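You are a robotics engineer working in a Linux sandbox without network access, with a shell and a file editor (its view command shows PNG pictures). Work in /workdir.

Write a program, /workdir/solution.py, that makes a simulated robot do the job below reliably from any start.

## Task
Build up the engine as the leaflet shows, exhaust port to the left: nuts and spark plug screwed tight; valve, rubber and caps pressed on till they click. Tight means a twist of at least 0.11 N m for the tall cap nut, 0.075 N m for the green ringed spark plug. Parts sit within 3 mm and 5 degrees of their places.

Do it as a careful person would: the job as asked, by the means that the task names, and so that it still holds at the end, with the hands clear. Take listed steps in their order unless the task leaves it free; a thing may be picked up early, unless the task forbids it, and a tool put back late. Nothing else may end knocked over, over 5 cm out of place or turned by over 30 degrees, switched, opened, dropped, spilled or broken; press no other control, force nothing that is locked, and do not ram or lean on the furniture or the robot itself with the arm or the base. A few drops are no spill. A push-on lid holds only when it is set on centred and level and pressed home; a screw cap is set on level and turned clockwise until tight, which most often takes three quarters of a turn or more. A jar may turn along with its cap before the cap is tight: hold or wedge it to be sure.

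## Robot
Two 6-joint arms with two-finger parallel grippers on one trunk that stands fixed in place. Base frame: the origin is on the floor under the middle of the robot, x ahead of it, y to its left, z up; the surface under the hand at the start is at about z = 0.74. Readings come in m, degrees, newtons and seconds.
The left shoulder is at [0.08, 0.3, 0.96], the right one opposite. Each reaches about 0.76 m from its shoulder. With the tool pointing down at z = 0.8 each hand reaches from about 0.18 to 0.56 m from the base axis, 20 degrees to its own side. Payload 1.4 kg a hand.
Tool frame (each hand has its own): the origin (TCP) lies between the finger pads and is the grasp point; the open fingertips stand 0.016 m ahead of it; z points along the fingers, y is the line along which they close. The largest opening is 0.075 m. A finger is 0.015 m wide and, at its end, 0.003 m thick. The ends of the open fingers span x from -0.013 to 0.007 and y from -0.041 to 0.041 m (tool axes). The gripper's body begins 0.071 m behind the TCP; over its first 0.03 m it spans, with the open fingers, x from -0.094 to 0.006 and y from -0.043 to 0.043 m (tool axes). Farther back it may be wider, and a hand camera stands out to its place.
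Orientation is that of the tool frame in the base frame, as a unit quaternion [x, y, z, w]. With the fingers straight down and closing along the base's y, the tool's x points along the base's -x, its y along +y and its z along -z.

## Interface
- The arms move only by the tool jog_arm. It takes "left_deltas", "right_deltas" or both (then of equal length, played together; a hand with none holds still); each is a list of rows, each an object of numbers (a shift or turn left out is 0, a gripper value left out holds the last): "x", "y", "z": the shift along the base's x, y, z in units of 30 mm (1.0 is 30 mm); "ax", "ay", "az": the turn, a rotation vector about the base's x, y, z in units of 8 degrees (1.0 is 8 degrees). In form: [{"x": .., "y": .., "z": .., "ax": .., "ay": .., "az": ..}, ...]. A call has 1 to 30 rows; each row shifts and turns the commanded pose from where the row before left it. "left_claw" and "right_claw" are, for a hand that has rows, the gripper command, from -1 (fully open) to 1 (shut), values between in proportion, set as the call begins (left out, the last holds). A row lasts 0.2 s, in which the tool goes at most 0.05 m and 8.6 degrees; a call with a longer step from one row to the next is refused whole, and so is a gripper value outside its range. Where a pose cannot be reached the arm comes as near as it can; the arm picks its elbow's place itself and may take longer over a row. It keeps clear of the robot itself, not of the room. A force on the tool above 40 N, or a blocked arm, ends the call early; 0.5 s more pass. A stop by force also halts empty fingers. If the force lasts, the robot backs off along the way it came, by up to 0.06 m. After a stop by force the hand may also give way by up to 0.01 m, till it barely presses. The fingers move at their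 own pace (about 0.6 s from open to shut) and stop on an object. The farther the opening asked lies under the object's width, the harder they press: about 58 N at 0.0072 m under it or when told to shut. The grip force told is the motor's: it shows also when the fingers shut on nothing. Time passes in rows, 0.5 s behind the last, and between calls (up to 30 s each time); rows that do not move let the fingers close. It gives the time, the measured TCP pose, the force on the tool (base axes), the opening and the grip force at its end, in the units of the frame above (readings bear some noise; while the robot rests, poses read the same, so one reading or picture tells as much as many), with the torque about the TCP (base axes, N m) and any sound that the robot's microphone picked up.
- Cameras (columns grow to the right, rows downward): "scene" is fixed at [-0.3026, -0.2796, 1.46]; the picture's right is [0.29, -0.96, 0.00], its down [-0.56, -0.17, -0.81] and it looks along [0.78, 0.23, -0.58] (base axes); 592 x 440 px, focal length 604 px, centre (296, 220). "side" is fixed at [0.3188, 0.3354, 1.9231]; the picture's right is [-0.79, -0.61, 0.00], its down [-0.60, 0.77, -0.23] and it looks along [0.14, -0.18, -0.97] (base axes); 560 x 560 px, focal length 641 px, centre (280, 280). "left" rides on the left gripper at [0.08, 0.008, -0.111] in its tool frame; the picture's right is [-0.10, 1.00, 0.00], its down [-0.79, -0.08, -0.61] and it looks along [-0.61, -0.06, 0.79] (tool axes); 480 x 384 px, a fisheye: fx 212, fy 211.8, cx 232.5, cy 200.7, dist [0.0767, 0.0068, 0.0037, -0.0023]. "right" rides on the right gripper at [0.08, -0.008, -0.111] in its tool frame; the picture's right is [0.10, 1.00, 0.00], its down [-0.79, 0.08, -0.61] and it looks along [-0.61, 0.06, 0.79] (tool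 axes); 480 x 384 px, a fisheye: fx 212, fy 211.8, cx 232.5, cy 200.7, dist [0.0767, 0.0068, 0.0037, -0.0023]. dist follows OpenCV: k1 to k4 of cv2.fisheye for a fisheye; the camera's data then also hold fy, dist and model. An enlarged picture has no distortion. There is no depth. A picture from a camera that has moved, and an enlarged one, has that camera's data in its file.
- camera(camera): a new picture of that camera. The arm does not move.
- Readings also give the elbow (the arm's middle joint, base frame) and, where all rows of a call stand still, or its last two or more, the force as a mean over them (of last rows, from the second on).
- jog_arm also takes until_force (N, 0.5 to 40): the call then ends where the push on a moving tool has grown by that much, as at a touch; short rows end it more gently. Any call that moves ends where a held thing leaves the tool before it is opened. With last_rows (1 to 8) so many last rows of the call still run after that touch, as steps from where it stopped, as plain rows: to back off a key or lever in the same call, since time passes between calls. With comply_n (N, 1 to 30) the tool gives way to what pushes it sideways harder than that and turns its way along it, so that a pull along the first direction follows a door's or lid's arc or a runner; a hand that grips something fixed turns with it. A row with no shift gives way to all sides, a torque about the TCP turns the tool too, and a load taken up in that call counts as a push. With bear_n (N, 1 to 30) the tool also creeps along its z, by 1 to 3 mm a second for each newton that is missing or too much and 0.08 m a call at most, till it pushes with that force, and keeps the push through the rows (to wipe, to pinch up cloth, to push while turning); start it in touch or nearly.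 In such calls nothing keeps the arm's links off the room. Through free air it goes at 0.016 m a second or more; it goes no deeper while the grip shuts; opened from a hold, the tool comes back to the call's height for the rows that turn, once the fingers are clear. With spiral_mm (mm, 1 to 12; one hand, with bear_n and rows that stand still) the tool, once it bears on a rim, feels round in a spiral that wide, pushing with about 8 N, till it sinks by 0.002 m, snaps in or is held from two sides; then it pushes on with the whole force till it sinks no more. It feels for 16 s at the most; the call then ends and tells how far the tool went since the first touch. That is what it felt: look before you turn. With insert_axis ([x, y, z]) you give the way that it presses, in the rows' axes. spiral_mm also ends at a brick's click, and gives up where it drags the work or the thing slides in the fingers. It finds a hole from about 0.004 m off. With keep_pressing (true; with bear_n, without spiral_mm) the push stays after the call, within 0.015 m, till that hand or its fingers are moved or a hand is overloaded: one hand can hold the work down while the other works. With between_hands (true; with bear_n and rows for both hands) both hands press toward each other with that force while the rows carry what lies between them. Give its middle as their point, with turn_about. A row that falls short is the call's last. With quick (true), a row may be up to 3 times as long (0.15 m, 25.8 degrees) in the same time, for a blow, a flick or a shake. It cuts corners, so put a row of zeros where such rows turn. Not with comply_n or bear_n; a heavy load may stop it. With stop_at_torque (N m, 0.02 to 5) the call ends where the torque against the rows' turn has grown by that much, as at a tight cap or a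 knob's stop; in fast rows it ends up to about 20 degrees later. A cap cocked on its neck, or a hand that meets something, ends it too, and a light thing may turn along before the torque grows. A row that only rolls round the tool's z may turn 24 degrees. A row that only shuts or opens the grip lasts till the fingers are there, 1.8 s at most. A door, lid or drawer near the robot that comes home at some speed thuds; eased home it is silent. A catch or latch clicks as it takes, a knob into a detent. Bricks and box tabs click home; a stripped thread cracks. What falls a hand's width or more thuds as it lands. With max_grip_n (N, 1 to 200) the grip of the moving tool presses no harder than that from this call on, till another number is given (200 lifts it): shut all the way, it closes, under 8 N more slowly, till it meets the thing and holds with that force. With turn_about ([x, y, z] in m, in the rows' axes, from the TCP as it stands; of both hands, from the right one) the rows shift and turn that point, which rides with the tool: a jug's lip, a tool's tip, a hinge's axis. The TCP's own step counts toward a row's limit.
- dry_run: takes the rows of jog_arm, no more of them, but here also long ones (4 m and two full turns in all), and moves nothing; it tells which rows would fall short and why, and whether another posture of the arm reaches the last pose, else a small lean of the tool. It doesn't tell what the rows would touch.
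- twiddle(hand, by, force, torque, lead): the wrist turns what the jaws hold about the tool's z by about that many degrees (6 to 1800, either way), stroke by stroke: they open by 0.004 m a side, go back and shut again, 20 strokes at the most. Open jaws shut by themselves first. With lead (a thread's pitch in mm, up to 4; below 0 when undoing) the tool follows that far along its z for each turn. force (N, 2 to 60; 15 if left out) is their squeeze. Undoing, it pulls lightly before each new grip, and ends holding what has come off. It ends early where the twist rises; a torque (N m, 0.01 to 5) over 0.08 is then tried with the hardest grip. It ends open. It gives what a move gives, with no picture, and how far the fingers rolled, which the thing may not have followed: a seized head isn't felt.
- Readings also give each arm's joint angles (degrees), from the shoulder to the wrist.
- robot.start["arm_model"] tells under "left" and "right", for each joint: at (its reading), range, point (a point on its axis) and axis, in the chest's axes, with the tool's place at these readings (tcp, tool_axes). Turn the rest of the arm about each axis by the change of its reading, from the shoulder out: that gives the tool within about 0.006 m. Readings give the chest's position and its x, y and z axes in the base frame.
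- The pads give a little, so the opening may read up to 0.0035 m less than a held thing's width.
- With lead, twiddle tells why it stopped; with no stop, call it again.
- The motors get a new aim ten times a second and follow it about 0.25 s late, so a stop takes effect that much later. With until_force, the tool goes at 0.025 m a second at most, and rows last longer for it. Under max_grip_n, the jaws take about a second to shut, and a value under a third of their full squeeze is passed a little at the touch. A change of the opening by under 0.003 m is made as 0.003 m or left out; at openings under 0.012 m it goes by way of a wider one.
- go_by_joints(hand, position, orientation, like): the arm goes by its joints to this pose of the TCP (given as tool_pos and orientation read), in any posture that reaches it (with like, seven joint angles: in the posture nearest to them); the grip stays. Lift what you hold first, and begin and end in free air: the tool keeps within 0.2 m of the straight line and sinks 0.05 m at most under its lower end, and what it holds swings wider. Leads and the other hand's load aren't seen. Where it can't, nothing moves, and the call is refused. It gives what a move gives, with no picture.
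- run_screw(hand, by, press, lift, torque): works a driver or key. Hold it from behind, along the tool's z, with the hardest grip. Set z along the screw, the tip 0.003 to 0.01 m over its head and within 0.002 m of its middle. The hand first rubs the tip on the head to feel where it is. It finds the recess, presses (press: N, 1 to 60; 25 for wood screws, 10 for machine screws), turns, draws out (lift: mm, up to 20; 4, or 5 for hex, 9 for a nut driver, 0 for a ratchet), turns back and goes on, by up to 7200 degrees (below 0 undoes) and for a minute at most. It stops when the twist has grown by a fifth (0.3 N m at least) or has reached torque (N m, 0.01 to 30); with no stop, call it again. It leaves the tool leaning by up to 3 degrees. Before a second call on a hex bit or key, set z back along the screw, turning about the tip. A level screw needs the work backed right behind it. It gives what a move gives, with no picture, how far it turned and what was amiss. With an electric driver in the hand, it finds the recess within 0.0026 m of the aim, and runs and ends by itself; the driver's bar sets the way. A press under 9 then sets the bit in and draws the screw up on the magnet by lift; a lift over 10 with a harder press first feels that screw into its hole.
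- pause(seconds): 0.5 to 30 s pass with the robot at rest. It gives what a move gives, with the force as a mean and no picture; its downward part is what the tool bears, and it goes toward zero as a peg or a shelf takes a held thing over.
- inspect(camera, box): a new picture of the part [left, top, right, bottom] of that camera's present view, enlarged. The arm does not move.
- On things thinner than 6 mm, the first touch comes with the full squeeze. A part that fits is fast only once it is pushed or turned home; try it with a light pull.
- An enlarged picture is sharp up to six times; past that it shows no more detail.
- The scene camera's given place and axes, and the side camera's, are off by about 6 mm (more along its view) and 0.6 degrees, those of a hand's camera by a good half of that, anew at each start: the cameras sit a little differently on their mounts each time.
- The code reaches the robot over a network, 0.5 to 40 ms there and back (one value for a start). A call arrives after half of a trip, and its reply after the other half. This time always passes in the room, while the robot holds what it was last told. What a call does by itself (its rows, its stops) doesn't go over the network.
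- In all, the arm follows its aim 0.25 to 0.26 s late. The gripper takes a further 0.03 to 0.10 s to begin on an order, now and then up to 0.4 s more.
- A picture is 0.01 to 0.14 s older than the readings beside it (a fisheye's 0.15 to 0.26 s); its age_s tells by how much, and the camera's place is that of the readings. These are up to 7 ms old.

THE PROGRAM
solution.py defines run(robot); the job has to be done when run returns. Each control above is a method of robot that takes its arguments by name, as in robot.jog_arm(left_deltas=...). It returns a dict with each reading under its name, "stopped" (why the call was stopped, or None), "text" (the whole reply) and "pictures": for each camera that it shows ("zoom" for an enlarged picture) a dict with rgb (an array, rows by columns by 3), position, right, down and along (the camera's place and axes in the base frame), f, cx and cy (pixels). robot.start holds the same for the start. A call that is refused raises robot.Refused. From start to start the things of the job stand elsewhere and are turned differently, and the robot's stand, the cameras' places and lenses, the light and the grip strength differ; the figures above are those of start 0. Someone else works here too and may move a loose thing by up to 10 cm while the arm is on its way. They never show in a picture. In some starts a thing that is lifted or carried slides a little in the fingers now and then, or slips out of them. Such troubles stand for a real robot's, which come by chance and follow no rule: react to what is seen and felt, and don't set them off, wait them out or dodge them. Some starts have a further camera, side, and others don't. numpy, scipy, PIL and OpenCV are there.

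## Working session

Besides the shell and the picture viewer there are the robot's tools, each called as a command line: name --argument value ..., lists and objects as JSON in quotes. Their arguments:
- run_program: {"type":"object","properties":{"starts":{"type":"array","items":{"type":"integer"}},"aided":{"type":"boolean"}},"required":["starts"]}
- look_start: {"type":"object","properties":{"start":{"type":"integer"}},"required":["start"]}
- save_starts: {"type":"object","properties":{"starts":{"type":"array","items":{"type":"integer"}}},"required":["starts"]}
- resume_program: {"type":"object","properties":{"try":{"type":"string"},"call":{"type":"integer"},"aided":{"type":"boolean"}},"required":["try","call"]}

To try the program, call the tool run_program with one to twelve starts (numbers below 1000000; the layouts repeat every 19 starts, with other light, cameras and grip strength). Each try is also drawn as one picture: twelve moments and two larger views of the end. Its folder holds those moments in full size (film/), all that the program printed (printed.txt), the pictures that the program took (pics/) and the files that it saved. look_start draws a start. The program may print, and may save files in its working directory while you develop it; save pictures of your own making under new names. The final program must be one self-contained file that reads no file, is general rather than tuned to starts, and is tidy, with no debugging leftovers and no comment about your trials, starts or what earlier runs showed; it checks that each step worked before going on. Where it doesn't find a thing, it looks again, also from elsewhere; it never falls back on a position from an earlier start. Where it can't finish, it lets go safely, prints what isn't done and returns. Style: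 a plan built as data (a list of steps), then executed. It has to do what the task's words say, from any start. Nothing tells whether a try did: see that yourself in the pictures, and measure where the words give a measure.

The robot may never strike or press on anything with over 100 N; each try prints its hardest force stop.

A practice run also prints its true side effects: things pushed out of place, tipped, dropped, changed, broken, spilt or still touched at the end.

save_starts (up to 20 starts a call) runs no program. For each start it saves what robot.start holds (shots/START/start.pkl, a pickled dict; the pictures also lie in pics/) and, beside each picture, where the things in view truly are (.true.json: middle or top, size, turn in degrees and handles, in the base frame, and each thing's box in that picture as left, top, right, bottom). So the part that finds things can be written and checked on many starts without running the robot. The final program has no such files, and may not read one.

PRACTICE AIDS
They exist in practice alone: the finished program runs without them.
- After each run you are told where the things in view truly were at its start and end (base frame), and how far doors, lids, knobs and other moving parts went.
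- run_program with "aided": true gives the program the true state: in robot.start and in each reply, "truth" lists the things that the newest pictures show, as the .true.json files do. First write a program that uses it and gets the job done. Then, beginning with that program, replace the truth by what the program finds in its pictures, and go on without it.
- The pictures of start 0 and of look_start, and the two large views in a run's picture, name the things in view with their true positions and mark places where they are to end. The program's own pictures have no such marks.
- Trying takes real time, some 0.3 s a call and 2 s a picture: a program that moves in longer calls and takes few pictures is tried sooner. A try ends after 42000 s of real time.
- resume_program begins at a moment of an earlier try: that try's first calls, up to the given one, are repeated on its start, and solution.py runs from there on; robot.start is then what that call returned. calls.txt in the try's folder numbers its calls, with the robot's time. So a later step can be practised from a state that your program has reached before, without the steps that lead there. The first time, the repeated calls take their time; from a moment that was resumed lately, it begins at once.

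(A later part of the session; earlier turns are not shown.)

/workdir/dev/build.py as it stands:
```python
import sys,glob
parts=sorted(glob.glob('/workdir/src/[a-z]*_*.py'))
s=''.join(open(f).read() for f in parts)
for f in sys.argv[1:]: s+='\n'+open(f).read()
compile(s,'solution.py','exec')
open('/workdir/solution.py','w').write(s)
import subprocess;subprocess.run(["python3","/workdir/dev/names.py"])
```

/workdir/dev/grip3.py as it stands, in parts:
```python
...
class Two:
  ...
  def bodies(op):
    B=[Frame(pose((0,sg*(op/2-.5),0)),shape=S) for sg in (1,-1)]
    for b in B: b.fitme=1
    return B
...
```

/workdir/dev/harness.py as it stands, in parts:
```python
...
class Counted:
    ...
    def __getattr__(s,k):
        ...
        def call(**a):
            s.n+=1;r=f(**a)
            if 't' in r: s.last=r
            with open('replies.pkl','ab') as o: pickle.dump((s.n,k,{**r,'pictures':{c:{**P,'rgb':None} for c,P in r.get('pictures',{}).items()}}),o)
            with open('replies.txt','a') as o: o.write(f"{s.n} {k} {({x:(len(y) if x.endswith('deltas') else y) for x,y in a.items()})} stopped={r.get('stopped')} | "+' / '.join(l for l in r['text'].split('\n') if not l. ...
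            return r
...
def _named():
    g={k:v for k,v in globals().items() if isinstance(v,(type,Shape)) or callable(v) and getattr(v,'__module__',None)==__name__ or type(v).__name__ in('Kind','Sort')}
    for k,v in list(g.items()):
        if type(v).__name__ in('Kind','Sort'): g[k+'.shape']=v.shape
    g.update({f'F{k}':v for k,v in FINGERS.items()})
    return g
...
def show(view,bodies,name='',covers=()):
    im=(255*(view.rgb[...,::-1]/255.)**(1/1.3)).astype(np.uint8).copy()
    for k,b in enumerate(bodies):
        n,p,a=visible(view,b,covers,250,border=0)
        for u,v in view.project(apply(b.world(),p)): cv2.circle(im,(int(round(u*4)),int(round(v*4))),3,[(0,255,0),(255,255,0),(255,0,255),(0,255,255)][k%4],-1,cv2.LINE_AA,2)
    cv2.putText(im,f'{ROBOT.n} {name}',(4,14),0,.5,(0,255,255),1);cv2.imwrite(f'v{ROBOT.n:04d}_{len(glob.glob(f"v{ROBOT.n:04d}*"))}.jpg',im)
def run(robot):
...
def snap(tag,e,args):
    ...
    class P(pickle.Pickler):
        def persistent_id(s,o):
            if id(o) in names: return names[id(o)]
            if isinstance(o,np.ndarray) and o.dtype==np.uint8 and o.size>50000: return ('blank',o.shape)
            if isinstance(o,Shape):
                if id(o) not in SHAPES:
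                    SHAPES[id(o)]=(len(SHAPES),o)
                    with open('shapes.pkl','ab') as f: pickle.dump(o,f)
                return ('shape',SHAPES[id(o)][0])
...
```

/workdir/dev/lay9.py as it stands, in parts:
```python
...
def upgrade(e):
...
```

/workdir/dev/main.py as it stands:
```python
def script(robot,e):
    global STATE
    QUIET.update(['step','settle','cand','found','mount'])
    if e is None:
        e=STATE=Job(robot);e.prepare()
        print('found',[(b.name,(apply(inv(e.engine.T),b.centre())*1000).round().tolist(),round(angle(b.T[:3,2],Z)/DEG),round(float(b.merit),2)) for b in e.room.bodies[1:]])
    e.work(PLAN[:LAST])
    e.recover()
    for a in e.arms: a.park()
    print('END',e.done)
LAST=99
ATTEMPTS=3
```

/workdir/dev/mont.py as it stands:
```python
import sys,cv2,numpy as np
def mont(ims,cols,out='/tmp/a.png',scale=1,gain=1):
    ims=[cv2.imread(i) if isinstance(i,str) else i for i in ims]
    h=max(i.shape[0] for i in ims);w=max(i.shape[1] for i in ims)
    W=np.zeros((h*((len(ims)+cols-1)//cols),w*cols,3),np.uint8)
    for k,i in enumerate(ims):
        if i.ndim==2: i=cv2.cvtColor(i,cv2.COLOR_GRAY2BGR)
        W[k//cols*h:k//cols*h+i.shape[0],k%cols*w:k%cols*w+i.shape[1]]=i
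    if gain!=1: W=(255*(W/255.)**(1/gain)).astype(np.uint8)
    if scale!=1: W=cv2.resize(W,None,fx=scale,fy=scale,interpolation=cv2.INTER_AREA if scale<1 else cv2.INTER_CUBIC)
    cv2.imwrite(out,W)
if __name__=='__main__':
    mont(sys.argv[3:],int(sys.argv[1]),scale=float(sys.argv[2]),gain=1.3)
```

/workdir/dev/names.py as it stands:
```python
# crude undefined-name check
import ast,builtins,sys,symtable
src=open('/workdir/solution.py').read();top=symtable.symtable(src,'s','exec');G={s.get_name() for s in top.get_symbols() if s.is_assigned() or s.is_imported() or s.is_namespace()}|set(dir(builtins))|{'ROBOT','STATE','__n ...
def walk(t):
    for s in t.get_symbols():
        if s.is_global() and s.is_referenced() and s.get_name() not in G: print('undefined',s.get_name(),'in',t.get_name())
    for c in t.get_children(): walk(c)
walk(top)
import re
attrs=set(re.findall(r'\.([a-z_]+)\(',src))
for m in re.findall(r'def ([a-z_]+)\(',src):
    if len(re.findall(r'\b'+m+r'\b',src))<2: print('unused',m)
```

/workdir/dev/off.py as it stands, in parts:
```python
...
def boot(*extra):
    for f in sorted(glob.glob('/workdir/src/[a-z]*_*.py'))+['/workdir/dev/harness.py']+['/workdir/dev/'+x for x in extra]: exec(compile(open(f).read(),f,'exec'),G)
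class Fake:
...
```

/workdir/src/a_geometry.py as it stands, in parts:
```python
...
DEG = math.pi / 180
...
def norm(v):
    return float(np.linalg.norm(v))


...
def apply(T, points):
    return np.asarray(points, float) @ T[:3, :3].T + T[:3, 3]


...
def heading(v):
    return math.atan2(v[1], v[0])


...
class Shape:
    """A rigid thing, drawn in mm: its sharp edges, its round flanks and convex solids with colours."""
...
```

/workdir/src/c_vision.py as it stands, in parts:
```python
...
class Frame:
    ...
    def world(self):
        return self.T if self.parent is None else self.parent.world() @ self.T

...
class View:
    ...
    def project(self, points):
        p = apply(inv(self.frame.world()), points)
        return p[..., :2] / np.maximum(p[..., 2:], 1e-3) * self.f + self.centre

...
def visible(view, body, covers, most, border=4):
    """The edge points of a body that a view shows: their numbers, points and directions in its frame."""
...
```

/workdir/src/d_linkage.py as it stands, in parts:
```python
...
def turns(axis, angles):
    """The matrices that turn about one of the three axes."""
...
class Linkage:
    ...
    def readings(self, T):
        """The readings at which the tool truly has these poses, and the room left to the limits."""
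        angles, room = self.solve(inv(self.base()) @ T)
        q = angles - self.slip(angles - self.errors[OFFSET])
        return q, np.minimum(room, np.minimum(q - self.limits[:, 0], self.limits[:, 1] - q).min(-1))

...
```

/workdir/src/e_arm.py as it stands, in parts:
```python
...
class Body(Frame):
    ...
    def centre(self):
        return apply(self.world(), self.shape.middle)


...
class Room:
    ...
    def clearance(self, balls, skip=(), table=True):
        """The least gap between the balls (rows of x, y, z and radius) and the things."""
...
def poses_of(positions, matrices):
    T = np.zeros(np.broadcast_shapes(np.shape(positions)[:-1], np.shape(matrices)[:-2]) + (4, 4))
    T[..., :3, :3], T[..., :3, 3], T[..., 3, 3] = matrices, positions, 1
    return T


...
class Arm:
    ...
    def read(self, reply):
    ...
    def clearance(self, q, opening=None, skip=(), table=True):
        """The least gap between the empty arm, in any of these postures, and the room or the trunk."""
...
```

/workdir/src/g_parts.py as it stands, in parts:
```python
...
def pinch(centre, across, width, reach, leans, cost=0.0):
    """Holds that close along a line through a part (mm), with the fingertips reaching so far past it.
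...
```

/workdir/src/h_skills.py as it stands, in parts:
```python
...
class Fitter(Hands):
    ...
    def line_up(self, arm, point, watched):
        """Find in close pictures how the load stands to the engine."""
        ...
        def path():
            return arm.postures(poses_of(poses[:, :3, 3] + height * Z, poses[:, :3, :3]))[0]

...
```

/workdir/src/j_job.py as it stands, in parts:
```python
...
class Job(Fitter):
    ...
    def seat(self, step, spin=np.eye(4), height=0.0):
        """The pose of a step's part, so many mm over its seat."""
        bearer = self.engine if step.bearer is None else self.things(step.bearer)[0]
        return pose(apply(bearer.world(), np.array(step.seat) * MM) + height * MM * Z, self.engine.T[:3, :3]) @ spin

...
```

```bash
cd /workdir/dev; sed -i "s/with open('shapes.pkl','ab') as f: pickle.dump(o,f)/with open('shapes.pkl','ab') as f: pickle.dump(o.__dict__,f)/" harness.py; python3 build.py harness.py main.py >/dev/null; rm -rf ../runs/057_start9/ck_*; cat > snaps.py <<'E'
"""offline access to snapshots: for s in Snaps(run).of('line_up'): e,a,k=s.load(); e.line_up(*a,**k)"""
import glob,pickle,io,zlib,sys,os
for _f in sorted(glob.glob('/workdir/src/[a-z]*_*.py')): exec(compile(open(_f).read(),_f,'exec'))
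OFFLINE=True
exec(open('/workdir/dev/harness.py').read())
from mont import mont
SHOWN=[]
def show(view,bodies,name='',covers=()):
    im=(255*(view.rgb[...,::-1]/255.)**(1/1.3)).astype(np.uint8).copy()
    for k,b in enumerate(bodies):
        n,p,a=visible(view,b,covers,300,border=0)
        for u,v in view.project(apply(b.world(),p)): cv2.circle(im,(int(round(u*4)),int(round(v*4))),3,[(0,255,0),(255,255,0),(255,0,255),(0,255,255)][k%4],-1,cv2.LINE_AA,2)
    cv2.putText(im,f'{ROBOT.n} {name}',(4,14),0,.5,(0,255,255),1);SHOWN.append(im)
def sheet(cols=4,scale=.8,ims=None):
    ims=[cv2.resize(i,(int(480*scale),)*2,interpolation=cv2.INTER_AREA) for i in (SHOWN if ims is None else ims)];ims+=[ims[0]*0]*(-len(ims)%cols)
    cv2.imwrite('/tmp/a.png',np.vstack([np.hstack(ims[k:k+cols]) for k in range(0,len(ims),cols)]))
def record(*a): pass
def checkpoint(*a): pass
def _all(path):
    out=[]
    with open(path,'rb') as f:
        while 1:
            try: out.append(pickle.load(f))
            except EOFError: return out
class Played:
    class Refused(Exception): pass
    def __init__(s,run,n): s.run,s.n=run,n
    def __getattr__(s,k):
        def call(**a):
            s.n+=1;kind,r=s.run.replies[s.n]
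            if kind!=k: raise StopIteration(f'{s.n}: {kind} was called, not {k}')
            r=dict(r)
            if k=='inspect': r['pictures']={'zoom':{**r['pictures']['zoom'],'rgb':s.run.picture(s.n)}}
            return r
        return call
class Run:
    def __init__(s,name):
        s.dir=sorted(glob.glob(f'/workdir/runs/{name}' if '_' in str(name) else f'/workdir/runs/{name}_*'))[0];s.name=os.path.basename(s.dir)
        s.replies={n:(k,r) for n,k,r in _all(s.dir+'/replies.pkl')};s.snaps=_all(s.dir+'/snaps.pkl');s.shapes=[]
        for d in _all(s.dir+'/shapes.pkl'): o=Shape.__new__(Shape);o.__dict__.update(d);s.shapes.append(o)
    def picture(s,n):
        return cv2.imread(f'{s.dir}/pics/{n:03d}_zoom.png')[...,::-1].copy()
    def of(s,*tags): return [x for x in s.snaps if x[0] in tags]
    def at(s,n,tag=None): return [x for x in s.snaps if x[1]<n and tag in (None,x[0])][-1]
    def load(s,x):
        global ROBOT
        ROBOT=Played(s,x[1]);names=_named();names['ROBOT']=ROBOT
        class U(pickle.Unpickler):
            def persistent_load(u,k): return (np.zeros(k[1],np.uint8) if k[0]=='blank' else s.shapes[k[1]]) if isinstance(k,tuple) else names[k]
        e,(a,k)=U(io.BytesIO(zlib.decompress(x[3]))).load()
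        if 'upgrade' in globals(): upgrade(e)
        return e,a,k
    def redo(s,x):
        e,a,k=s.load(x);return e,a,getattr(e,x[0])(*a,**k)
E
```

```text
(no output)
```

resume_program --try "056_start9" --call 706

```text
start 9: the program ran to its end; ended at 1599 s after 752 calls; force stops 0; side effects: none; picture: runs/058_start9/film.png
truly, at the start (base frame, m): base gasket middle [0.32, 0.125, 0.755], turned -105.0 degrees; copper head gasket middle [0.351, 0.241, 0.755], turned -105.0 degrees; finned barrel middle [0.511, 0.103, 0.777], turned 93.0 degrees; cylinder head middle [0.511, 0.3, 0.756], turned -16.0 degrees; hollow dowel middle [0.662, 0.052, 0.748], turned -68.0 degrees; hollow dowel middle [0.408, -0.37, 0.748], turned -119.0 degrees; thick washer middle [0.308, -0.025, 0.756], turned -90.0 degrees; thick washer middle [0.308, -0.075, 0.756], turned -90.0 degrees; thick washer middle [0.308, -0.125, 0.756], turned -90.0 degrees; thick washer middle [0.308, -0.175, 0.756], turned -90.0 degrees; tall cap nut middle [0.392, -0.057, 0.752], turned 65.0 degrees; tall cap nut middle [0.405, -0.104, 0.747], turned -170.0 degrees; tall cap nut middle [0.35, -0.125, 0.761], turned -90.0 degrees; tall cap nut middle [0.293, -0.274, 0.747], turned -171.0 degrees; green ringed spark plug middle [0.586, -0.253, 0.75], turned -114.0 degrees; plug cap middle [0.474, -0.322, 0.75], turned -133.0 degrees
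truly, at the end (base frame, m): base gasket middle [0.49, -0.091, 0.833], turned -90.0 degrees; finned barrel middle [0.49, -0.08, 0.86], turned -89.0 degrees; cylinder head middle [0.491, -0.091, 0.915], turned -90.0 degrees; hollow dowel middle [0.461, -0.061, 0.835], turned -123.0 degrees; thick washer middle [0.519, -0.061, 0.912], turned -55.0 degrees; thick washer middle [0.461, -0.119, 0.912], turned -35.0 degrees; thick washer middle [0.461, -0.061, 0.912], turned -120.0 degrees; thick washer middle [0.52, -0.119, 0.912], turned 43.0 degrees; tall cap nut middle [0.392, -0.057, 0.751], turned 64.0 degrees; tall cap nut middle [0.519, -0.119, 0.932], turned 96.0 degrees; tall cap nut middle [0.35, -0.126, 0.761], turned -90.0 degrees; tall cap nut middle [0.293, -0.274, 0.747], turned -171.0 degrees; green ringed spark plug middle [0.586, -0.253, 0.75], turned -114.0 degrees; plug cap middle [0.474, -0.322, 0.75], turned -133.0 degrees; reed valve middle [0.49, -0.176, 0.824], turned 90.0 degrees; inlet rubber middle [0.49, -0.176, 0.851], turned -94.0 degrees
CK call 1456 t 1594 cpu 78 trouble
END 13
```

```bash
cd /workdir/runs/058_start9; grep -v "settle\| level\|examine\|orient" log.txt | cut -c1-175 | awk 'NR<=75'
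```

```text
resumed /workdir/runs/056_start9/ck_697.7_706.pkl 697.8 [ 0.2  0.   0.   0.1 -0.1 -0.1]
713 port [  0.   -57.3  -66.44   0.  ]
713 port [   0.    -82.31 -107.68   -5.33]
717 port [ -23.03 -108.01 -135.73    6.31]
721 port [ -23.03 -108.01 -203.15   16.74]
725 port [ -38.64 -119.39 -268.6    44.83]
725 look at barrel [(array([ 0.59, -0.85,  0.27, -0.03, -0.1 ,  0.05]), 1.22)]
725 plan barrel 3.50 [('left', 'hold 82 lean 18', 'skew 0', 42, [-0.24, -0.0, 0.0], 1.0), ('right', 'hold 72 lean 48', 'skew 0', 43, [0.0, 0.0, 0.08], 1.0)]
739 grip 27.20 of 28.04 52.10 [ 0.47 -0.1   1.34 -0.55  0.25 -0.02]
741 load barrel 0.86 [ 0.04  0.72 -0.17 -0.17  0.09  0.64] opening 27.20
743 load barrel 0.93 [-0.06  0.02  0.06 -0.02 -0.02 -0.03] opening 27.20
746 put down True [-9.07  0.87  0.18  0.6   1.59 -0.12]
755 port [  7.95   3.6  -23.12 -72.05]
755 port [ 14.65 -22.53 -23.12 -96.06]
759 port [  32.49  -29.24  -23.12 -139.43]
759 look at barrel [(array([-0.68,  0.86, -0.03, -0.07, -0.  , -0.31]), 1.21)]
759 plan barrel 0.64 [('right', 'hold 71 lean 42', 'skew 0', 42, [0.0, 0.0, 0.08], 1.0)]
774 grip 28.80 of 28.28 51.90 [-0.17  0.16 -0.73  0.54  1.21  0.25]
776 load barrel 0.95 [-1.99  1.58  1.98  0.48 -1.6   2.24] opening 28.50
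778 load barrel 0.92 [-0.62  0.84  1.21 -0.6  -0.91  0.45] opening 28.50
779 watched True
782 load barrel 0.92 [-0.06  0.06  0.14 -0.1  -0.03 -0.02] opening 28.50
785 line up [0.91 0.86 0.96 0.9  1.   0.91] [-1.89  2.51 -0.66] part [ 0.   -0.03  0.06 -0.02  0.01 -0.02] sd [0.12 0.22 0.16]
785 off [-4.68 -3.21] height 5.09 [-0.3  -0.16 -0.2 ]
788 line up [0.91 0.87 0.94 0.91 1.   0.98] [-0.59  1.5  -0.09] part [-0.09  0.05  0.17 -0.08 -0.02 -0.02] sd [0.12 0.25 0.19]
788 off [0.84 2.88] height 3.66 [ 0.83 -0.97  0.04]
791 line up [0.91 0.84 0.93 0.93 0.85 0.95] [ 0.63 -1.2   0.12] part [ 0.02 -0.02 -0.12  0.12 -0.04  0.09] sd [0.12 0.2  0.14]
791 off [-12.44  -5.93] height 14.38 [ 0.19 -0.06  0.14]
794 line up [0.9  0.87 0.95 0.92 1.   0.92] [-0.08  0.19 -0.43] part [-0.01  0.04  0.02 -0.08 -0.01 -0.04] sd [0.12 0.22 0.16]
794 off [-4.33 -0.62] height 6.23 [ 0.39 -0.34  0.06]
797 line up [0.91 0.88 0.94 0.91 0.   1.  ] [-0.11 -0.6   0.17] part [-0.04 -0.04  0.25 -0.01  0.04 -0.01] sd [0.12 0.26 0.19]
797 off [1.9  3.49] height 1.10 [ 0.64 -0.67  0.06]
800 line up [0.89 0.87 0.92 0.93 0.86 0.95] [ 0.87 -0.8  -0.03] part [ 0.02  0.03 -0.2   0.02 -0.06  0.01] sd [0.12 0.2  0.15]
800 off [-12.68  -6.17] height 24.70 [0.1  0.16 0.05]
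803 line up [0.92 0.88 0.94 0.91 1.   0.9 ] [-0.75  0.64 -0.  ] part [ 0.02  0.11 -0.07 -0.09 -0.01 -0.01] sd [0.12 0.23 0.17]
803 off [1.76 1.99] height 9.28 [ 0.71 -1.3   0.03]
806 line up [0.91 0.86 0.94 0.91 0.92 0.91] [0.35 0.12 0.09] part [-0.02 -0.03  0.01  0.06 -0.03  0.08] sd [0.12 0.2  0.14]
806 off [-9.28 -6.52] height 9.92 [-0.21 -0.45  0.48]
809 line up [0.91 0.85 0.96 0.91 1.   0.96] [ 0.11 -0.44 -0.41] part [ 0.05  0.02 -0.12  0.   -0.01 -0.02] sd [0.12 0.21 0.15]
809 off [-5.89 -3.08] height 7.97 [-0.13 -0.09  0.2 ]
812 line up [0.91 0.87 0.95 0.92 1.   0.94] [-0.21  0.25  0.4 ] part [-0.09  0.05  0.16 -0.09 -0.01 -0.05] sd [0.12 0.24 0.18]
812 off [0.27 0.97] height 5.71 [ 0.56 -1.06  0.07]
815 line up [0.92 0.88 0.95 0.92 1.   0.94] [-0.13  0.24  0.  ] part [ 0.02 -0.02  0.03  0.02 -0.01  0.04] sd [0.12 0.24 0.18]
815 off [ 0.51 -0.39] height 5.59 [ 0.04 -1.    0.62]
816   sink 12.59 short -3.29
818 line up [0.91 0.89 0.97 0.92 0.   0.  ] [-0.03  0.23  0.45] part [-0.01 -0.01  0.06  0.    0.   -0.  ] sd [0.12 0.25 0.19]
818 lowered [-1.25 -0.07 -9.25 -0.69  1.96 -0.7 ]
822 line up [0.9  0.88 0.94 0.89 0.   0.  ] [-0.45 -0.15 -0.85] part [ 0.01  0.03  0.04 -0.08  0.03 -0.05] sd [0.12 0.21 0.16]
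822 off [-1.45  0.73] height 7.20 [ 0.6  -0.76  0.01]
825 line up [0.9  0.88 0.92 0.9  0.   0.  ] [ 0.24 -0.67 -0.04] part [-0.05  0.01  0.12 -0.02  0.    0.  ] sd [0.12 0.21 0.16]
825 off [-1.34  0.68] height 7.30 [ 0.64 -0.76 -0.  ]
828 line up [0.92 0.87 0.91 0.9  0.   0.  ] [ 0.25 -0.35 -0.  ] part [0.02 0.02 0.   0.   0.   0.03] sd [0.12 0.21 0.16]
828 off [-1.3  0.6] height 7.38 [ 0.63 -0.72  0.03]
831 line up [0.92 0.88 0.93 0.89 0.   0.  ] [-0.02 -0.06  0.1 ] part [-0.    0.03  0.   -0.03 -0.01 -0.03] sd [0.12 0.21 0.16]
831 off [-1.27  0.54] height 7.48 [ 0.62 -0.71  0.  ]
834 line up [0.92 0.88 0.93 0.88 0.   0.  ] [-0.43  0.77 -0.17] part [-0.02 -0.01 -0.06  0.01 -0.03  0.03] sd [0.12 0.21 0.16]
834 off [-1.27  0.53] height 7.55 [ 0.58 -0.69  0.01]
837 line up [0.92 0.88 0.92 0.89 0.   0.  ] [-0.27  0.7  -0.05] part [ 0.01  0.    0.02 -0.02 -0.01 -0.01] sd [0.12 0.21 0.16]
837 off [-1.21  0.51] height 7.66 [ 0.56 -0.68 -0.01]
840 line up [0.9  0.88 0.94 0.89 0.   0.  ] [-0.15  0.27  0.06] part [ 0.   -0.03  0.05  0.05  0.01 -0.  ] sd [0.12 0.21 0.16]
840 off [-1.19  0.57] height 7.79 [ 0.6  -0.7   0.06]
843 line up [0.9  0.88 0.94 0.89 0.   0.  ] [ 0.06 -0.06 -0.12] part [ 0.04  0.04 -0.09  0.   -0.01  0.02] sd [0.12 0.21 0.16]
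843 off [-1.16  0.59] height 7.90 [ 0.59 -0.7   0.04]
846 line up [0.92 0.89 0.92 0.89 0.   0.  ] [-0.34  0.83 -0.15] part [-0.03  0.02  0.05 -0.07 -0.01 -0.03] sd [0.12 0.21 0.16]
846 off [-1.2   0.53] height 7.99 [ 0.58 -0.69 -0.02]
849 line up [0.91 0.88 0.95 0.89 0.   0.  ] [ 0.05 -0.1  -0.02] part [ 0.03 -0.01 -0.05  0.06 -0.01  0.04] sd [0.12 0.21 0.16]
849 off [-1.2   0.59] height 8.05 [ 0.56 -0.68  0.01]
852 line up [0.92 0.88 0.95 0.91 0.   0.  ] [-0.26 -0.36  0.25] part [-0.01 -0.07  0.09  0.04  0.02  0.  ] sd [0.12 0.21 0.16]
852 off [-1.24  0.36] height -1.47 [ 0.58 -0.69  0.07]
855 line up [0.92 0.88 0.95 0.89 0.   0.  ] [ 0.38  0.32 -0.01] part [-0.02  0.06 -0.01 -0.05 -0.03 -0.01] sd [0.13 0.21 0.16]
855 off [-1.47  0.18] height 3.06 [ 0.5  -0.58  0.06]
858 line up [0.93 0.88 0.94 0.9  0.   0.  ] [ 0.11 -0.19 -0.11] part [ 0.02  0.01 -0.07  0.01 -0.02 -0.  ] sd [0.12 0.21 0.16]
858 off [-1.56  0.19] height 3.11 [ 0.46 -0.56  0.02]
859   sink 10.11 short 1.93
861 line up [0.93 0.87 0.92 0.92 0.   0.  ] [-0.21 -0.03  0.69] part [ 0.05  0.02 -0.06 -0.    0.05  0.02] sd [0.12 0.21 0.16]
```

```bash
cd /workdir/runs/058_start9; grep -v "settle\| level\|examine\|orient" log.txt | cut -c1-165 | awk '/done 13/{p=1} p' | awk 'NR<=75'; grep CK log.txt | cut -c1-60 | tr '\n' ';'
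```

```text
CK call 1294 t 1392 cpu 61 done 13 washer
1302 look at nut [(array([ 0.47,  0.9 ,  0.13, -0.11,  0.47, -0.53]), 1.15)]
1302 plan nut 6.45 [('right', 'hold 123 lean 90', 'skew 0', 40, [0.51, -0.18, 0.01], 0.0), ('right', 'hold 26 lean 60', 'skew 0', 29, [0.03, 0.03, 0.18], 1.0)]
1314 grip 25.30 of 26.00 36.10 [ 0.07  0.94 -0.11 -0.13 -0.39  0.98]
1316 load nut 0.86 [-1.23  0.2   0.52 -0.69 -0.24 -1.17] opening 25.30
1319 load nut 0.98 [-0.27  0.06  0.4  -0.51  0.01 -0.35] opening 25.30
1322 put down True [ 1.9  -0.19  2.13 -0.18 -0.56  0.19]
1331 look at nut [(array([ -0.21,  -1.46,   0.41, -39.28, -22.2 ,  -0.46]), 1.2)]
1331 plan nut 2.12 [('right', 'hold 26 lean 60', 'skew 0', 29, [0.03, 0.03, 0.18], 1.0)]
1342 grip 14.00 of 15.00 38.10 [-0.03 -0.71  0.74  0.3   0.08  0.38]
1344 load nut 0.94 [-0.   -0.18 -0.54  0.28  0.29 -0.49] opening 14.00
1346 load nut 0.89 [-0.02 -0.04  0.06  0.06 -0.09  0.  ] opening 14.00
1347 watched True
1350 load nut 0.89 [ 0.03  0.   -0.02 -0.03  0.16 -0.03] opening 14.00
1353 line up [0.94 0.81 0.65 0.68 0.71 0.69] [ 0.73 -1.   -1.08] part [-0.05  0.02  0.09 -0.14 -0.07 -0.19] sd [0.43 0.21 0.03]
1353 off [-0.25  2.03] height 6.73 [-0.1  -0.65  0.  ]
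1356 line up [0.94 0.86 0.97 0.87 0.88 0.85] [-0.05 -0.58  0.28] part [-0.32  0.01  0.57  0.01  0.21  0.04] sd [0.42 0.21 0.03]
1356 off [-0.27 -0.3 ] height 6.83 [ 0.29 -0.1   0.  ]
1357   sink 10.83 short 2.01
1359 line up [0.93 0.78 0.   0.99 0.   0.89] [-0.24  0.55  0.08] part [ 0.17 -0.01 -0.44 -0.19 -0.21 -0.24] sd [0.4  0.2  0.05]
1359 lowered [-0.11  0.61 -1.58 -0.2   0.02  0.  ]
1362 load nut 0.92 [ 0.13 -0.   -0.12  0.25 -0.16  0.37] opening 14.00
1365 line up [0.93 0.86 0.75 0.82 0.86 0.82] [-0.96 -0.58 -0.08] part [-0.52  0.08  0.76  0.04 -0.19  0.07] sd [0.41 0.2  0.03]
1365 off [ 1.15 -0.92] height 7.52 [ 0.32 -0.99  0.  ]
1368 line up [0.97 0.85 0.58 0.89 0.71 0.84] [ 0.93 -0.38  0.04] part [ 0.04 -0.01 -0.04  0.05  0.06  0.02] sd [0.42 0.2  0.03]
1368 off [-0.87  0.03] height 6.69 [0.92 0.29 0.  ]
1371 line up [0.95 0.84 0.9  0.88 0.92 0.86] [-0.26  0.28  0.34] part [ 0.07 -0.01 -0.12  0.   -0.1   0.01] sd [0.42 0.2  0.03]
1371 off [ 0.24 -0.52] height 6.75 [ 0.63 -0.17  0.  ]
1372   sink 10.75 short 1.60
1374 line up [0.94 0.75 0.   0.89 0.   0.86] [-0.09  0.22  0.38] part [ 0.28 -0.04 -0.54  0.01  0.07 -0.09] sd [0.41 0.21 0.05]
1374 lowered [-0.53  0.61 -1.17 -0.64  0.34  0.  ]
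1377 load nut 0.92 [ 0.17 -0.04 -0.13  0.05  0.25  0.11] opening 14.00
1380 line up [0.96 0.89 0.94 0.78 0.84 0.81] [-0.44 -0.37  0.44] part [-0.55  0.11  0.81 -0.17 -0.26 -0.11] sd [0.42 0.2  0.03]
1380 off [ 0.66 -1.43] height 7.08 [ 0.5  -0.95  0.  ]
1383 line up [0.95 0.87 0.94 0.73 0.82 0.79] [-0.18 -0.19 -0.71] part [ 0.08 -0.04 -0.08  0.03  0.06  0.03] sd [0.43 0.21 0.03]
1383 off [ 1.23 -1.38] height 5.95 [ 0.48 -0.97  0.  ]
1386 line up [0.97 0.83 0.63 0.89 0.5  0.84] [ 0.89 -0.52  0.23] part [ 0.26  0.01 -0.49 -0.06  0.03 -0.1 ] sd [0.45 0.22 0.03]
1386 off [-1.26  2.15] height 4.09 [ 1.45 -0.44  0.  ]
1389 line up [0.94 0.86 0.86 0.78 0.7  0.8 ] [-0.86  0.93 -0.05] part [-0.15  0.02  0.21  0.   -0.1   0.07] sd [0.44 0.21 0.03]
1389 off [ 0.51 -0.18] height 5.10 [ 0.75 -0.74  0.  ]
1390   sink 9.10 short 1.41
1392 line up [0.96 0.84 0.   0.79 0.   0.88] [0.58 0.15 0.43] part [ 0.29 -0.1  -0.44 -0.16  0.06 -0.34] sd [0.41 0.21 0.05]
1392 lowered [-0.3   0.18 -1.38 -0.67  0.71  0.  ]
nut: the nut does not go on
CK call 1393 t 1503 cpu 73 trouble
1399 load nut 0.91 [ 0.13 -0.01 -0.1   0.29  0.27  0.34] opening 14.00
1402 put down False [-0.74 -1.88  1.86 -0.55 -0.68 -0.16]
1411 look at nut [(array([ 0.14,  0.29,  0.33, -0.99, -0.46, -0.24]), 1.15)]
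1411 plan nut 2.03 [('right', 'hold 26 lean 60', 'skew 0', 29, [0.03, 0.03, 0.18], 1.0)]
1425 grip 14.00 of 15.00 40.20 [ 0.12 -1.91  0.38 -1.36 -0.45  0.53]
1427 load nut 0.94 [-0.49 -0.11 -0.36  0.31  0.53 -0.59] opening 14.00
1429 load nut 0.89 [ 0.02 -0.02 -0.03  0.12  0.09  0.05] opening 14.00
1430 watched True
1433 load nut 0.88 [ 0.05  0.03 -0.16 -0.07 -0.04 -0.05] opening 14.00
1436 line up [0.93 0.59 0.   0.72 1.   0.66] [ 1.13 -0.84  0.09] part [-0.43  0.09  0.8  -0.52  0.53 -0.42] sd [0.52 0.25 0.04]
1436 off [-0.32  1.34] height 7.04 [ 1.   -1.44  0.  ]
1439 line up [0.93 0.85 0.   0.69 0.   0.69] [ 0.09 -0.6   1.79] part [-0.43  0.02  0.75  0.2  -0.44  0.29] sd [0.44 0.21 0.03]
1439 off [-0.49 -0.54] height 7.75 [ 0.78 -1.27  0.  ]
1442 line up [0.94 0.82 0.   0.66 0.   0.69] [-0.22  0.13  0.15] part [ 0.03 -0.   -0.08 -0.04  0.1  -0.05] sd [0.43 0.21 0.03]
1442 off [-0.04 -0.74] height 7.53 [ 0.66 -1.49  0.  ]
1445 line up [0.94 0.83 0.   0.68 0.   0.67] [0.53 0.22 0.14] part [ 0.3  -0.04 -0.45 -0.01  0.3  -0.06] sd [0.44 0.21 0.03]
1445 off [-0.37 -0.24] height 6.61 [ 1.02 -1.07  0.  ]
1446   sink 10.61 short 1.31
1448 line up [0.92 0.84 0.   0.79 0.   0.76] [-0.39 -0.19 -0.4 ] part [-0.44 -0.01  0.47  0.12 -2.07 -0.06] sd [0.4  0.2  0.06]
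1448 lowered [ 0.56  0.15 -3.02  0.04  0.31  0.  ]
1449   sink 3.00 short 3.07
1450   sink 3.00 short 2.55
1451 start 115 [ 0.68  0.26  7.22 -0.03  0.32  1.21]
CK call 1455 t 1592 cpu 77 placed nut
nut: no hand can turn the nut
CK call 1455 t 1592 cpu 78 trouble
nut: no hand can turn the nut
CK call 1456 t 1594 cpu 78 trouble
END 13
CK call 877 t 879 cpu 20 placed barrel;CK call 879 t 879 cpu 20 done 7 barrel;CK call 942 t 941 cpu 24 placed head gasket;CK call 944 t 941 cpu 24 done 8 head gasket;CK call 1007 t 1012 cpu 30 placed head;CK call 1009 t 1012 cpu 31 done 9 head;CK call 1031 t 1052 cpu 34 trouble;CK call 1102 t 1142 cpu 41 placed washer;CK call 1104 t 1142 cpu 41 done 10 washer;CK call 1148 t 1196 cpu 46 placed washer;CK call 1154 t 1205 cpu 46 done 11 washer;CK call 1193 t 1252 cpu 53 placed washer;CK call 1195 t 1252 cpu 53 done 12 washer;CK call 1217 t 1283 cpu 55 trouble;CK call 1288 t 1383 cpu 60 placed washer;CK call 1294 t 1392 cpu 61 done 13 washer;CK call 1393 t 1503 cpu 73 trouble;CK call 1455 t 1592 cpu 77 placed nut;CK call 1455 t 1592 cpu 78 trouble;CK call 1456 t 1594 cpu 78 trouble;
```

```bash
cd /workdir/runs/058_start9; grep -v "settle\| level\|examine\|orient\|line up" log.txt | cut -c1-150 | awk '$1>=861 && $1<=1294 || !/^[0-9]/' | awk '/done 13/{exit} 1' | sed 's/  */ /g' | grep -v "^CK\| load \|look at"
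```

```text
resumed /workdir/runs/056_start9/ck_697.7_706.pkl 697.8 [ 0.2 0. 0. 0.1 -0.1 -0.1]
861 lowered [ 0.79 -0.14 -3.62 -0.6 0.99 0.05]
865 off [2.15 2.12] height 14.35 [ 0.8 -1.46 -0.02]
868 off [0.1 0.53] height 4.52 [-0.26 0.11 -0.17]
869 sink 11.52 short -0.72
871 lowered [-0.2 -0.36 -6.41 0.05 0.25 0.16]
874 bed [ 0.07 -0.09 0.19 0.01 0.46 0.03]
879 locate barrel [0.95 0.96 0.56 0.63] [-0.28 -0.09 1.48 -0.06 -0.11 -0.09]
879 standing 1.55 False
886 plan head gasket 2.46 [('left', 'hold 11 lean 42', 'skew 0', 33, [-0.0, 0.0, 0.16], 1.0)]
900 grip 17.00 of 18.71 18.30 [ 0.7 -0.7 1.33 -0.01 -0.18 -0.15]
905 watched True
911 off [2.31 0.65] height 0.75 [0.43 0.43 0.16]
914 off [-1.62 2.9 ] height 9.89 [ 0.61 0.94 -0.12]
917 off [-0.56 1.58] height 7.91 [ 0.61 0.98 -0.21]
920 off [-0.13 0.5 ] height 7.68 [-0.17 1.06 0.76]
923 off [-0.24 0.42] height 7.90 [-0.17 1.07 0.69]
926 off [-0.29 0.31] height 8.07 [-0.13 1.15 0.77]
929 off [-0.31 0.14] height -2.00 [-0.11 1.13 0.93]
932 off [-0.38 0.09] height -1.55 [-0.19 1.11 0.86]
935 off [-0.52 -0.09] height 4.85 [-0.16 1.13 0.76]
936 sink 11.85 short -4.99
938 lowered [ -0.18 0.29 -10.69 1.15 0.31 -0.78]
944 locate head gasket [0.98 0.59 0.34 0.37 0.53 0.41] [-0.66 0.37 0.36 -0.04 -0.14 0.15]
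944 standing 0.43 False
951 plan head 0.86 [('left', 'hold 13 lean 54', 'skew 0', 47, [-0.0, 0.0, 0.16], 1.0)]
965 grip 34.80 of 33.20 52.10 [ 0.49 1.26 0.52 -0.28 1.09 -1.04]
971 watched True
977 off [ 2.4 -1.48] height 2.17 [-0.28 -0.38 -0.26]
980 off [ 1.02 -0.54] height 1.38 [-0.56 -0.05 0.1 ]
983 off [ 0.88 -0.79] height 1.75 [-0.96 -0.13 0.33]
986 off [ 0.76 -0.72] height 1.88 [-0.97 -0.14 0.32]
989 off [ 0.78 -0.67] height 2.02 [-0.98 -0.16 0.34]
992 off [ 0.5 -0.53] height 2.33 [-0.96 -0.14 0.34]
995 off [0.26 0.13] height 11.44 [-0.49 -0.13 -0.01]
998 off [0.35 0.13] height 4.55 [-0.57 -0.22 -0.02]
999 sink 11.55 short 1.52
1001 lowered [-0.43 0. -4.61 0.92 0.43 -0.1 ]
1004 bed [-0.08 -0.48 -0.06 -0.07 0.02 -0.05]
1009 locate head [0.71 0.49 0.43 0.37] [-0.34 -0.71 -0.02 -0.11 0.12 -0.21]
1009 standing 0.07 False
1016 plan washer 3.04 [('left', 'hold 43 lean 54', 'skew 0', 30, [0.03, 0.03, 0.18], 1.0)]
1029 grip 0.00 of 16.00 40.10 [-0.86 -0.81 1.37 0.02 0.23 -1.14]
washer: the fingers have missed the washer
1064 plan washer 3.82 [('right', 'hold 41 lean 42', 'skew 0', 30, [0.03, 0.03, 0.18], 1.0)]
1078 grip 15.00 of 16.00 37.10 [ 0.81 -1.19 -0.45 -0.16 0.45 0.24]
1084 watched True
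1090 off [-1.93 -1.06] height 4.82 [ 0.24 -1.27 0. ]
1093 off [-0. 0.79] height 3.84 [ 0.97 -2.28 0. ]
1096 off [-0.42 0.23] height 3.79 [ 0.82 -1.99 0. ]
1097 sink 8.29 short -0.87
1099 lowered [ 0.19 -0.42 -3.87 -0.81 2.47 -0. ]
1104 locate washer [0.92 0.37 0.33 0.33] [-0.1 0.29 -0.74 -0.27 0.71 0.05]
1104 standing -0.67 False
1111 plan washer 3.75 [('right', 'hold 41 lean 42', 'skew 0', 30, [-0.03, -0.03, 0.18], 1.0)]
1125 grip 13.80 of 16.00 32.20 [ 0.96 1.97 0.92 0.09 0.02 -0.22]
1130 watched True
1136 off [-0.66 0.36] height 5.96 [ 0.7 -0.91 0. ]
1139 off [-2.13 -0.36] height 6.08 [ 0.6 -0.67 0. ]
1142 off [-0.29 -0.28] height 5.69 [ 0.61 -2.03 0. ]
1143 sink 10.19 short -2.87
1145 lowered [ 0. -0.1 -6.25 -1.71 2.37 -0. ]
1150 locate washer [0.53 0.39 0.41 0.36] [ 0.03 0.25 0.35 -3.6 -3.93 -0.08]
1154 locate washer [0.94 0.35 0.35 0.31] [-0.02 -0.41 -0.46 -0.06 -0.23 0. ]
1154 standing -0.43 False
1161 plan washer 2.63 [('right', 'hold 24 lean 30', 'skew 0', 30, [0.03, -0.03, 0.18], 1.0)]
1172 grip 14.00 of 16.00 39.40 [ 0.22 -0.38 0.37 0.54 0.36 -0.95]
1178 watched True
1184 off [-0.83 0.53] height 7.06 [ 0.42 -0.76 0. ]
1187 off [-0.03 0.44] height 7.16 [ 0.12 -1.14 0. ]
1188 sink 11.66 short -2.94
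1190 lowered [-0.43 -0.38 -6.43 -0.08 2.18 -0. ]
1195 locate washer [0.88 0.43 0.37 0.28] [-0.17 -0.01 -0. -0.9 -0.48 -0. ]
1195 standing 0.09 False
1202 plan washer 3.06 [('right', 'hold 41 lean 42', 'skew 0', 30, [-0.03, 0.03, 0.18], 1.0)]
1215 grip 0.00 of 16.00 39.80 [ 0.09 0.3 1.26 0.3 0.17 -0.13]
washer: the fingers have missed the washer
1254 plan washer 4.93 [('right', 'hold 41 lean 42', 'skew 0', 30, [-0.03, 0.03, 0.18], 1.0)]
1268 grip 14.70 of 16.00 37.40 [ 1.89 -0.76 0.74 0.04 -0.03 -0.08]
1273 watched True
1279 off [-3.23 1.38] height 5.12 [0.77 0.26 0. ]
1282 off [0.25 0.15] height 5.30 [-0.76 -1.66 0. ]
1283 sink 9.80 short -5.40
1285 lowered [-0.29 -0.38 -8.91 -0.26 2.23 -0. ]
1290 locate washer [0.36 0.28 0.31 0.39] [-0.43 -0.05 10.45 2.03 -2.5 -0.02]
1294 locate washer [0.97 0.52 0.35 0.38] [ 0.61 -0.4 0.18 0.25 -0.53 0. ]
1294 standing 0.24 False
```

```bash
cd /workdir/dev; grep -n "STUD_TOP\b.*=\|^STUDS\|^DECK\|^FINGER\b\|^FINGER_EDGE\|WASHER_RIBS =" ../src/b_shapes.py; sed -n '/^def nut_shape/,/^def board_shape/p' ../src/b_shapes.py | head -60; cat > t50.py <<'E'
exec(open('snaps.py').read())
R=Run('058');print(len(R.snaps),os.path.getsize(R.dir+'/snaps.pkl')/1e6,sorted(os.listdir(R.dir+'/pics'))[:4])
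x=R.of('stroke')[0];e,(part,seat,thread),k=R.load(x)
for arm in e.arms:
  for lean in range(12,72,12):
    hold = pinch((0, 0, thread.height), Y, 0, 3, [lean])[0][0]
    yaws = heading(seat[:3, 3] - arm.linkage.foot) - np.arange(-120, 121, 15) * DEG
    poses = poses_of(seat[:3, 3], turns(2, yaws)) @ hold
    q, room = arm.linkage.readings(poses)
    print(arm.side[0],lean,' '.join('  -  ' if r<0 else '%2.0f/%2.0f'%(min(r/DEG,99),min(arm.clearance(o[None],thread.opening,[part])*1000,99)) for o,r in zip(q,room)))
print([(b.name,b.fitted) for b in e.room.bodies[1:] if norm(b.centre()-seat[:3,3])<.1])
E
python3 t50.py
```

```text
3:STUDS = [(29, 29), (-29, -29), (29, -29), (-29, 29)]
4:DECK, STUD_TOP = 92.0, 184.2
17:        s.lathe([(3.35, 167.7), (3.35, STUD_TOP)], "grey", at(x, y), rings=(1,))
44:        s.lathe([(3.35, 170), (3.35, STUD_TOP)], "grey", at(x, y), rings=(1,))
173:WASHER_RIBS = [(x, -27) for x in (-75, -25, 25, 75)]
213:FINGER = np.array([(16, -5.5, -0.1, 2.8), (-10.8, -29.7, 0.7, 7.5), (-28, -45.5, 1.8, 14.7), (-40, -62, 2.6, 19.7),
215:FINGER_EDGE = 5.5
def nut_shape():
    s = Shape(0.8)
    s.prism(hexagon(13), 0, 24.8, "grey")
    s.solid(np.vstack([level(hexagon(13), 24.8), level(hexagon(11), 26)]), "grey")
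    s.loop(hexagon(11), 26)
    s.ring(4.4, 0)
    return s.finish()


def plug_shape():
    s = Shape(1.0)
    s.lathe([(5.5, 0), (6.8, 1), (6.8, 12)], "black", rings=(0, 2))
    s.lathe([(10, 12), (10, 20)], "grey")
    s.prism(hexagon(20.6), 20, 29.2, "grey")
    s.lathe([(6, 29.2), (6, 60.4), (5, 61.9)], "grey")
    s.lathe([(3, 61.9), (3, 69.3)], "grey")
    for z in (33.9, 35, 36.4, 37.5):
        s.ring(6.05, z)
    return s.finish()


def plug_cap_shape():
    s = Shape(1.0)
    s.lathe([(10.5, 0), (10.5, 36), (7, 46)], "scarlet", rings=(0, 2))
    s.ring(7.8, 0)
    return s.finish()


WASHER_RIBS = [(x, -27) for x in (-75, -25, 25, 75)]
PEGS = [(x, 15) for x in (-75, -25, 25, 75)] + [(-120, 0), (120, 0)]


def board_shape():
250 8.270506 ['1000_zoom.json', '1000_zoom.png', '1001_zoom.json', '1001_zoom.png']
l 12   -     -     -     -     -     -     -     -     -     -     -     -     -     -     -     -     -  
l 24   -     -     -     -     -     -     -     -     -     -     -     -     -     -     -     -     -  
l 36   -     -     -     -     -     -     -     -     -     -     -     -     -     -     -     -     -  
l 48   -     -     -     -     -     -    8/ 1 21/ 1 25/ 2 21/ 4  8/ 4   -     -     -     -     -     -  
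l 60   -     -     -     -     -   16/ 1 42/ 1 54/ 0 58/ 2 57/ 3 42/ 3 15/ 2   -     -     -     -     -  
r 12   -     -     -     -     -     -     -     -     -     -     -     -     -     -     -     -     -  
r 24   -     -     -     -   12/ 3 22/ 2 28/ 1 32/ 0 34/-1 32/ 0 28/ 1 22/ 1 12/ 2   -     -     -     -  
r 36   -     -     -    6/ 4 25/ 3 39/ 2 49/ 1 54/-0 56/-1 54/-0 48/ 1 38/ 1 24/ 2  5/ 3   -     -     -  
r 48   -     -     -    9/ 3 36/ 4 51/ 2 61/ 1 71/-0 69/-1 71/-0 61/ 1 50/ 0 35/ 2  8/ 3   -     -     -  
r 60   -     -     -   10/ 2 31/ 3 41/ 3 54/ 1 56/-0 54/-1 56/ 0 54/ 1 40/-0 31/ 1  9/ 3   -     -     -  
[('rubber', True), ('dowel', True), ('base gasket', True), ('barrel', True), ('head gasket', True), ('head', True), ('washer', True), ('washer', True), ('washer', True), ('washer', True), ('nut', False)]
```

```bash
cd /workdir/runs/058_start9; awk '$1>=1016 && $1<=1064 || $1>=1202 && $1<=1220' log.txt | cut -c1-150 | sed 's/  */ /g'; sed -n '1019,1031p' replies.txt | cut -c1-140; python3 ../../dev/mont.py 4 0.8 $(ls v102*.jpg | tail -3) $(ls v106[0-4]*.jpg | tail -1) $(ls v120[5-9]*.jpg v121[0-5]*jpg | tail -3) $(ls v125[0-4]*.jpg | tail -1)
```

```text
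1016 look at washer [(array([ 0.63, 1.33, 0.02, -0.06, 0.02, -0.01]), 1.14)]
1016 plan washer 3.04 [('left', 'hold 43 lean 54', 'skew 0', 30, [0.03, 0.03, 0.18], 1.0)]
1020 level [-0.8 1.81 -2.2 0.38 0.04 0.14]
1021 examine washer 0.99 [-0.95 -0.92 -0.34 0.06 -0.06 6.02]
1023 examine washer 0.99 [-0.61 -0.68 0.17 0.02 -0.07 -5.97]
1025 examine washer 0.96 [ -0.16 -0.43 0.6 -0.17 -0.02 -10.61]
1029 grip 0.00 of 16.00 40.10 [-0.86 -0.81 1.37 0.02 0.23 -1.14]
1039 look at washer []
1064 look at washer [(array([ 0.96, 0.83, -0.04, -0.1 , 0.14, -0.01]), 1.14)]
1064 plan washer 3.82 [('right', 'hold 41 lean 42', 'skew 0', 30, [0.03, 0.03, 0.18], 1.0)]
1202 look at washer [(array([-0.47, 1.38, 0.02, 0.26, -0.38, -0.05]), 1.11)]
1202 plan washer 3.06 [('right', 'hold 41 lean 42', 'skew 0', 30, [-0.03, 0.03, 0.18], 1.0)]
1205 level [-0.93 -1.38 -1.22 -0.07 -0. -0.03]
1206 examine washer 0.99 [ 0.24 -1.01 -0.19 -0.44 0.12 -0.03]
1208 examine washer 0.97 [ 0.2 0.46 1.35 0.31 0.12 -7.63]
1210 examine washer 0.97 [ 1.2 -0.51 0.56 -0.01 -0.2 3.04]
1215 grip 0.00 of 16.00 39.80 [ 0.09 0.3 1.26 0.3 0.17 -0.13]
```

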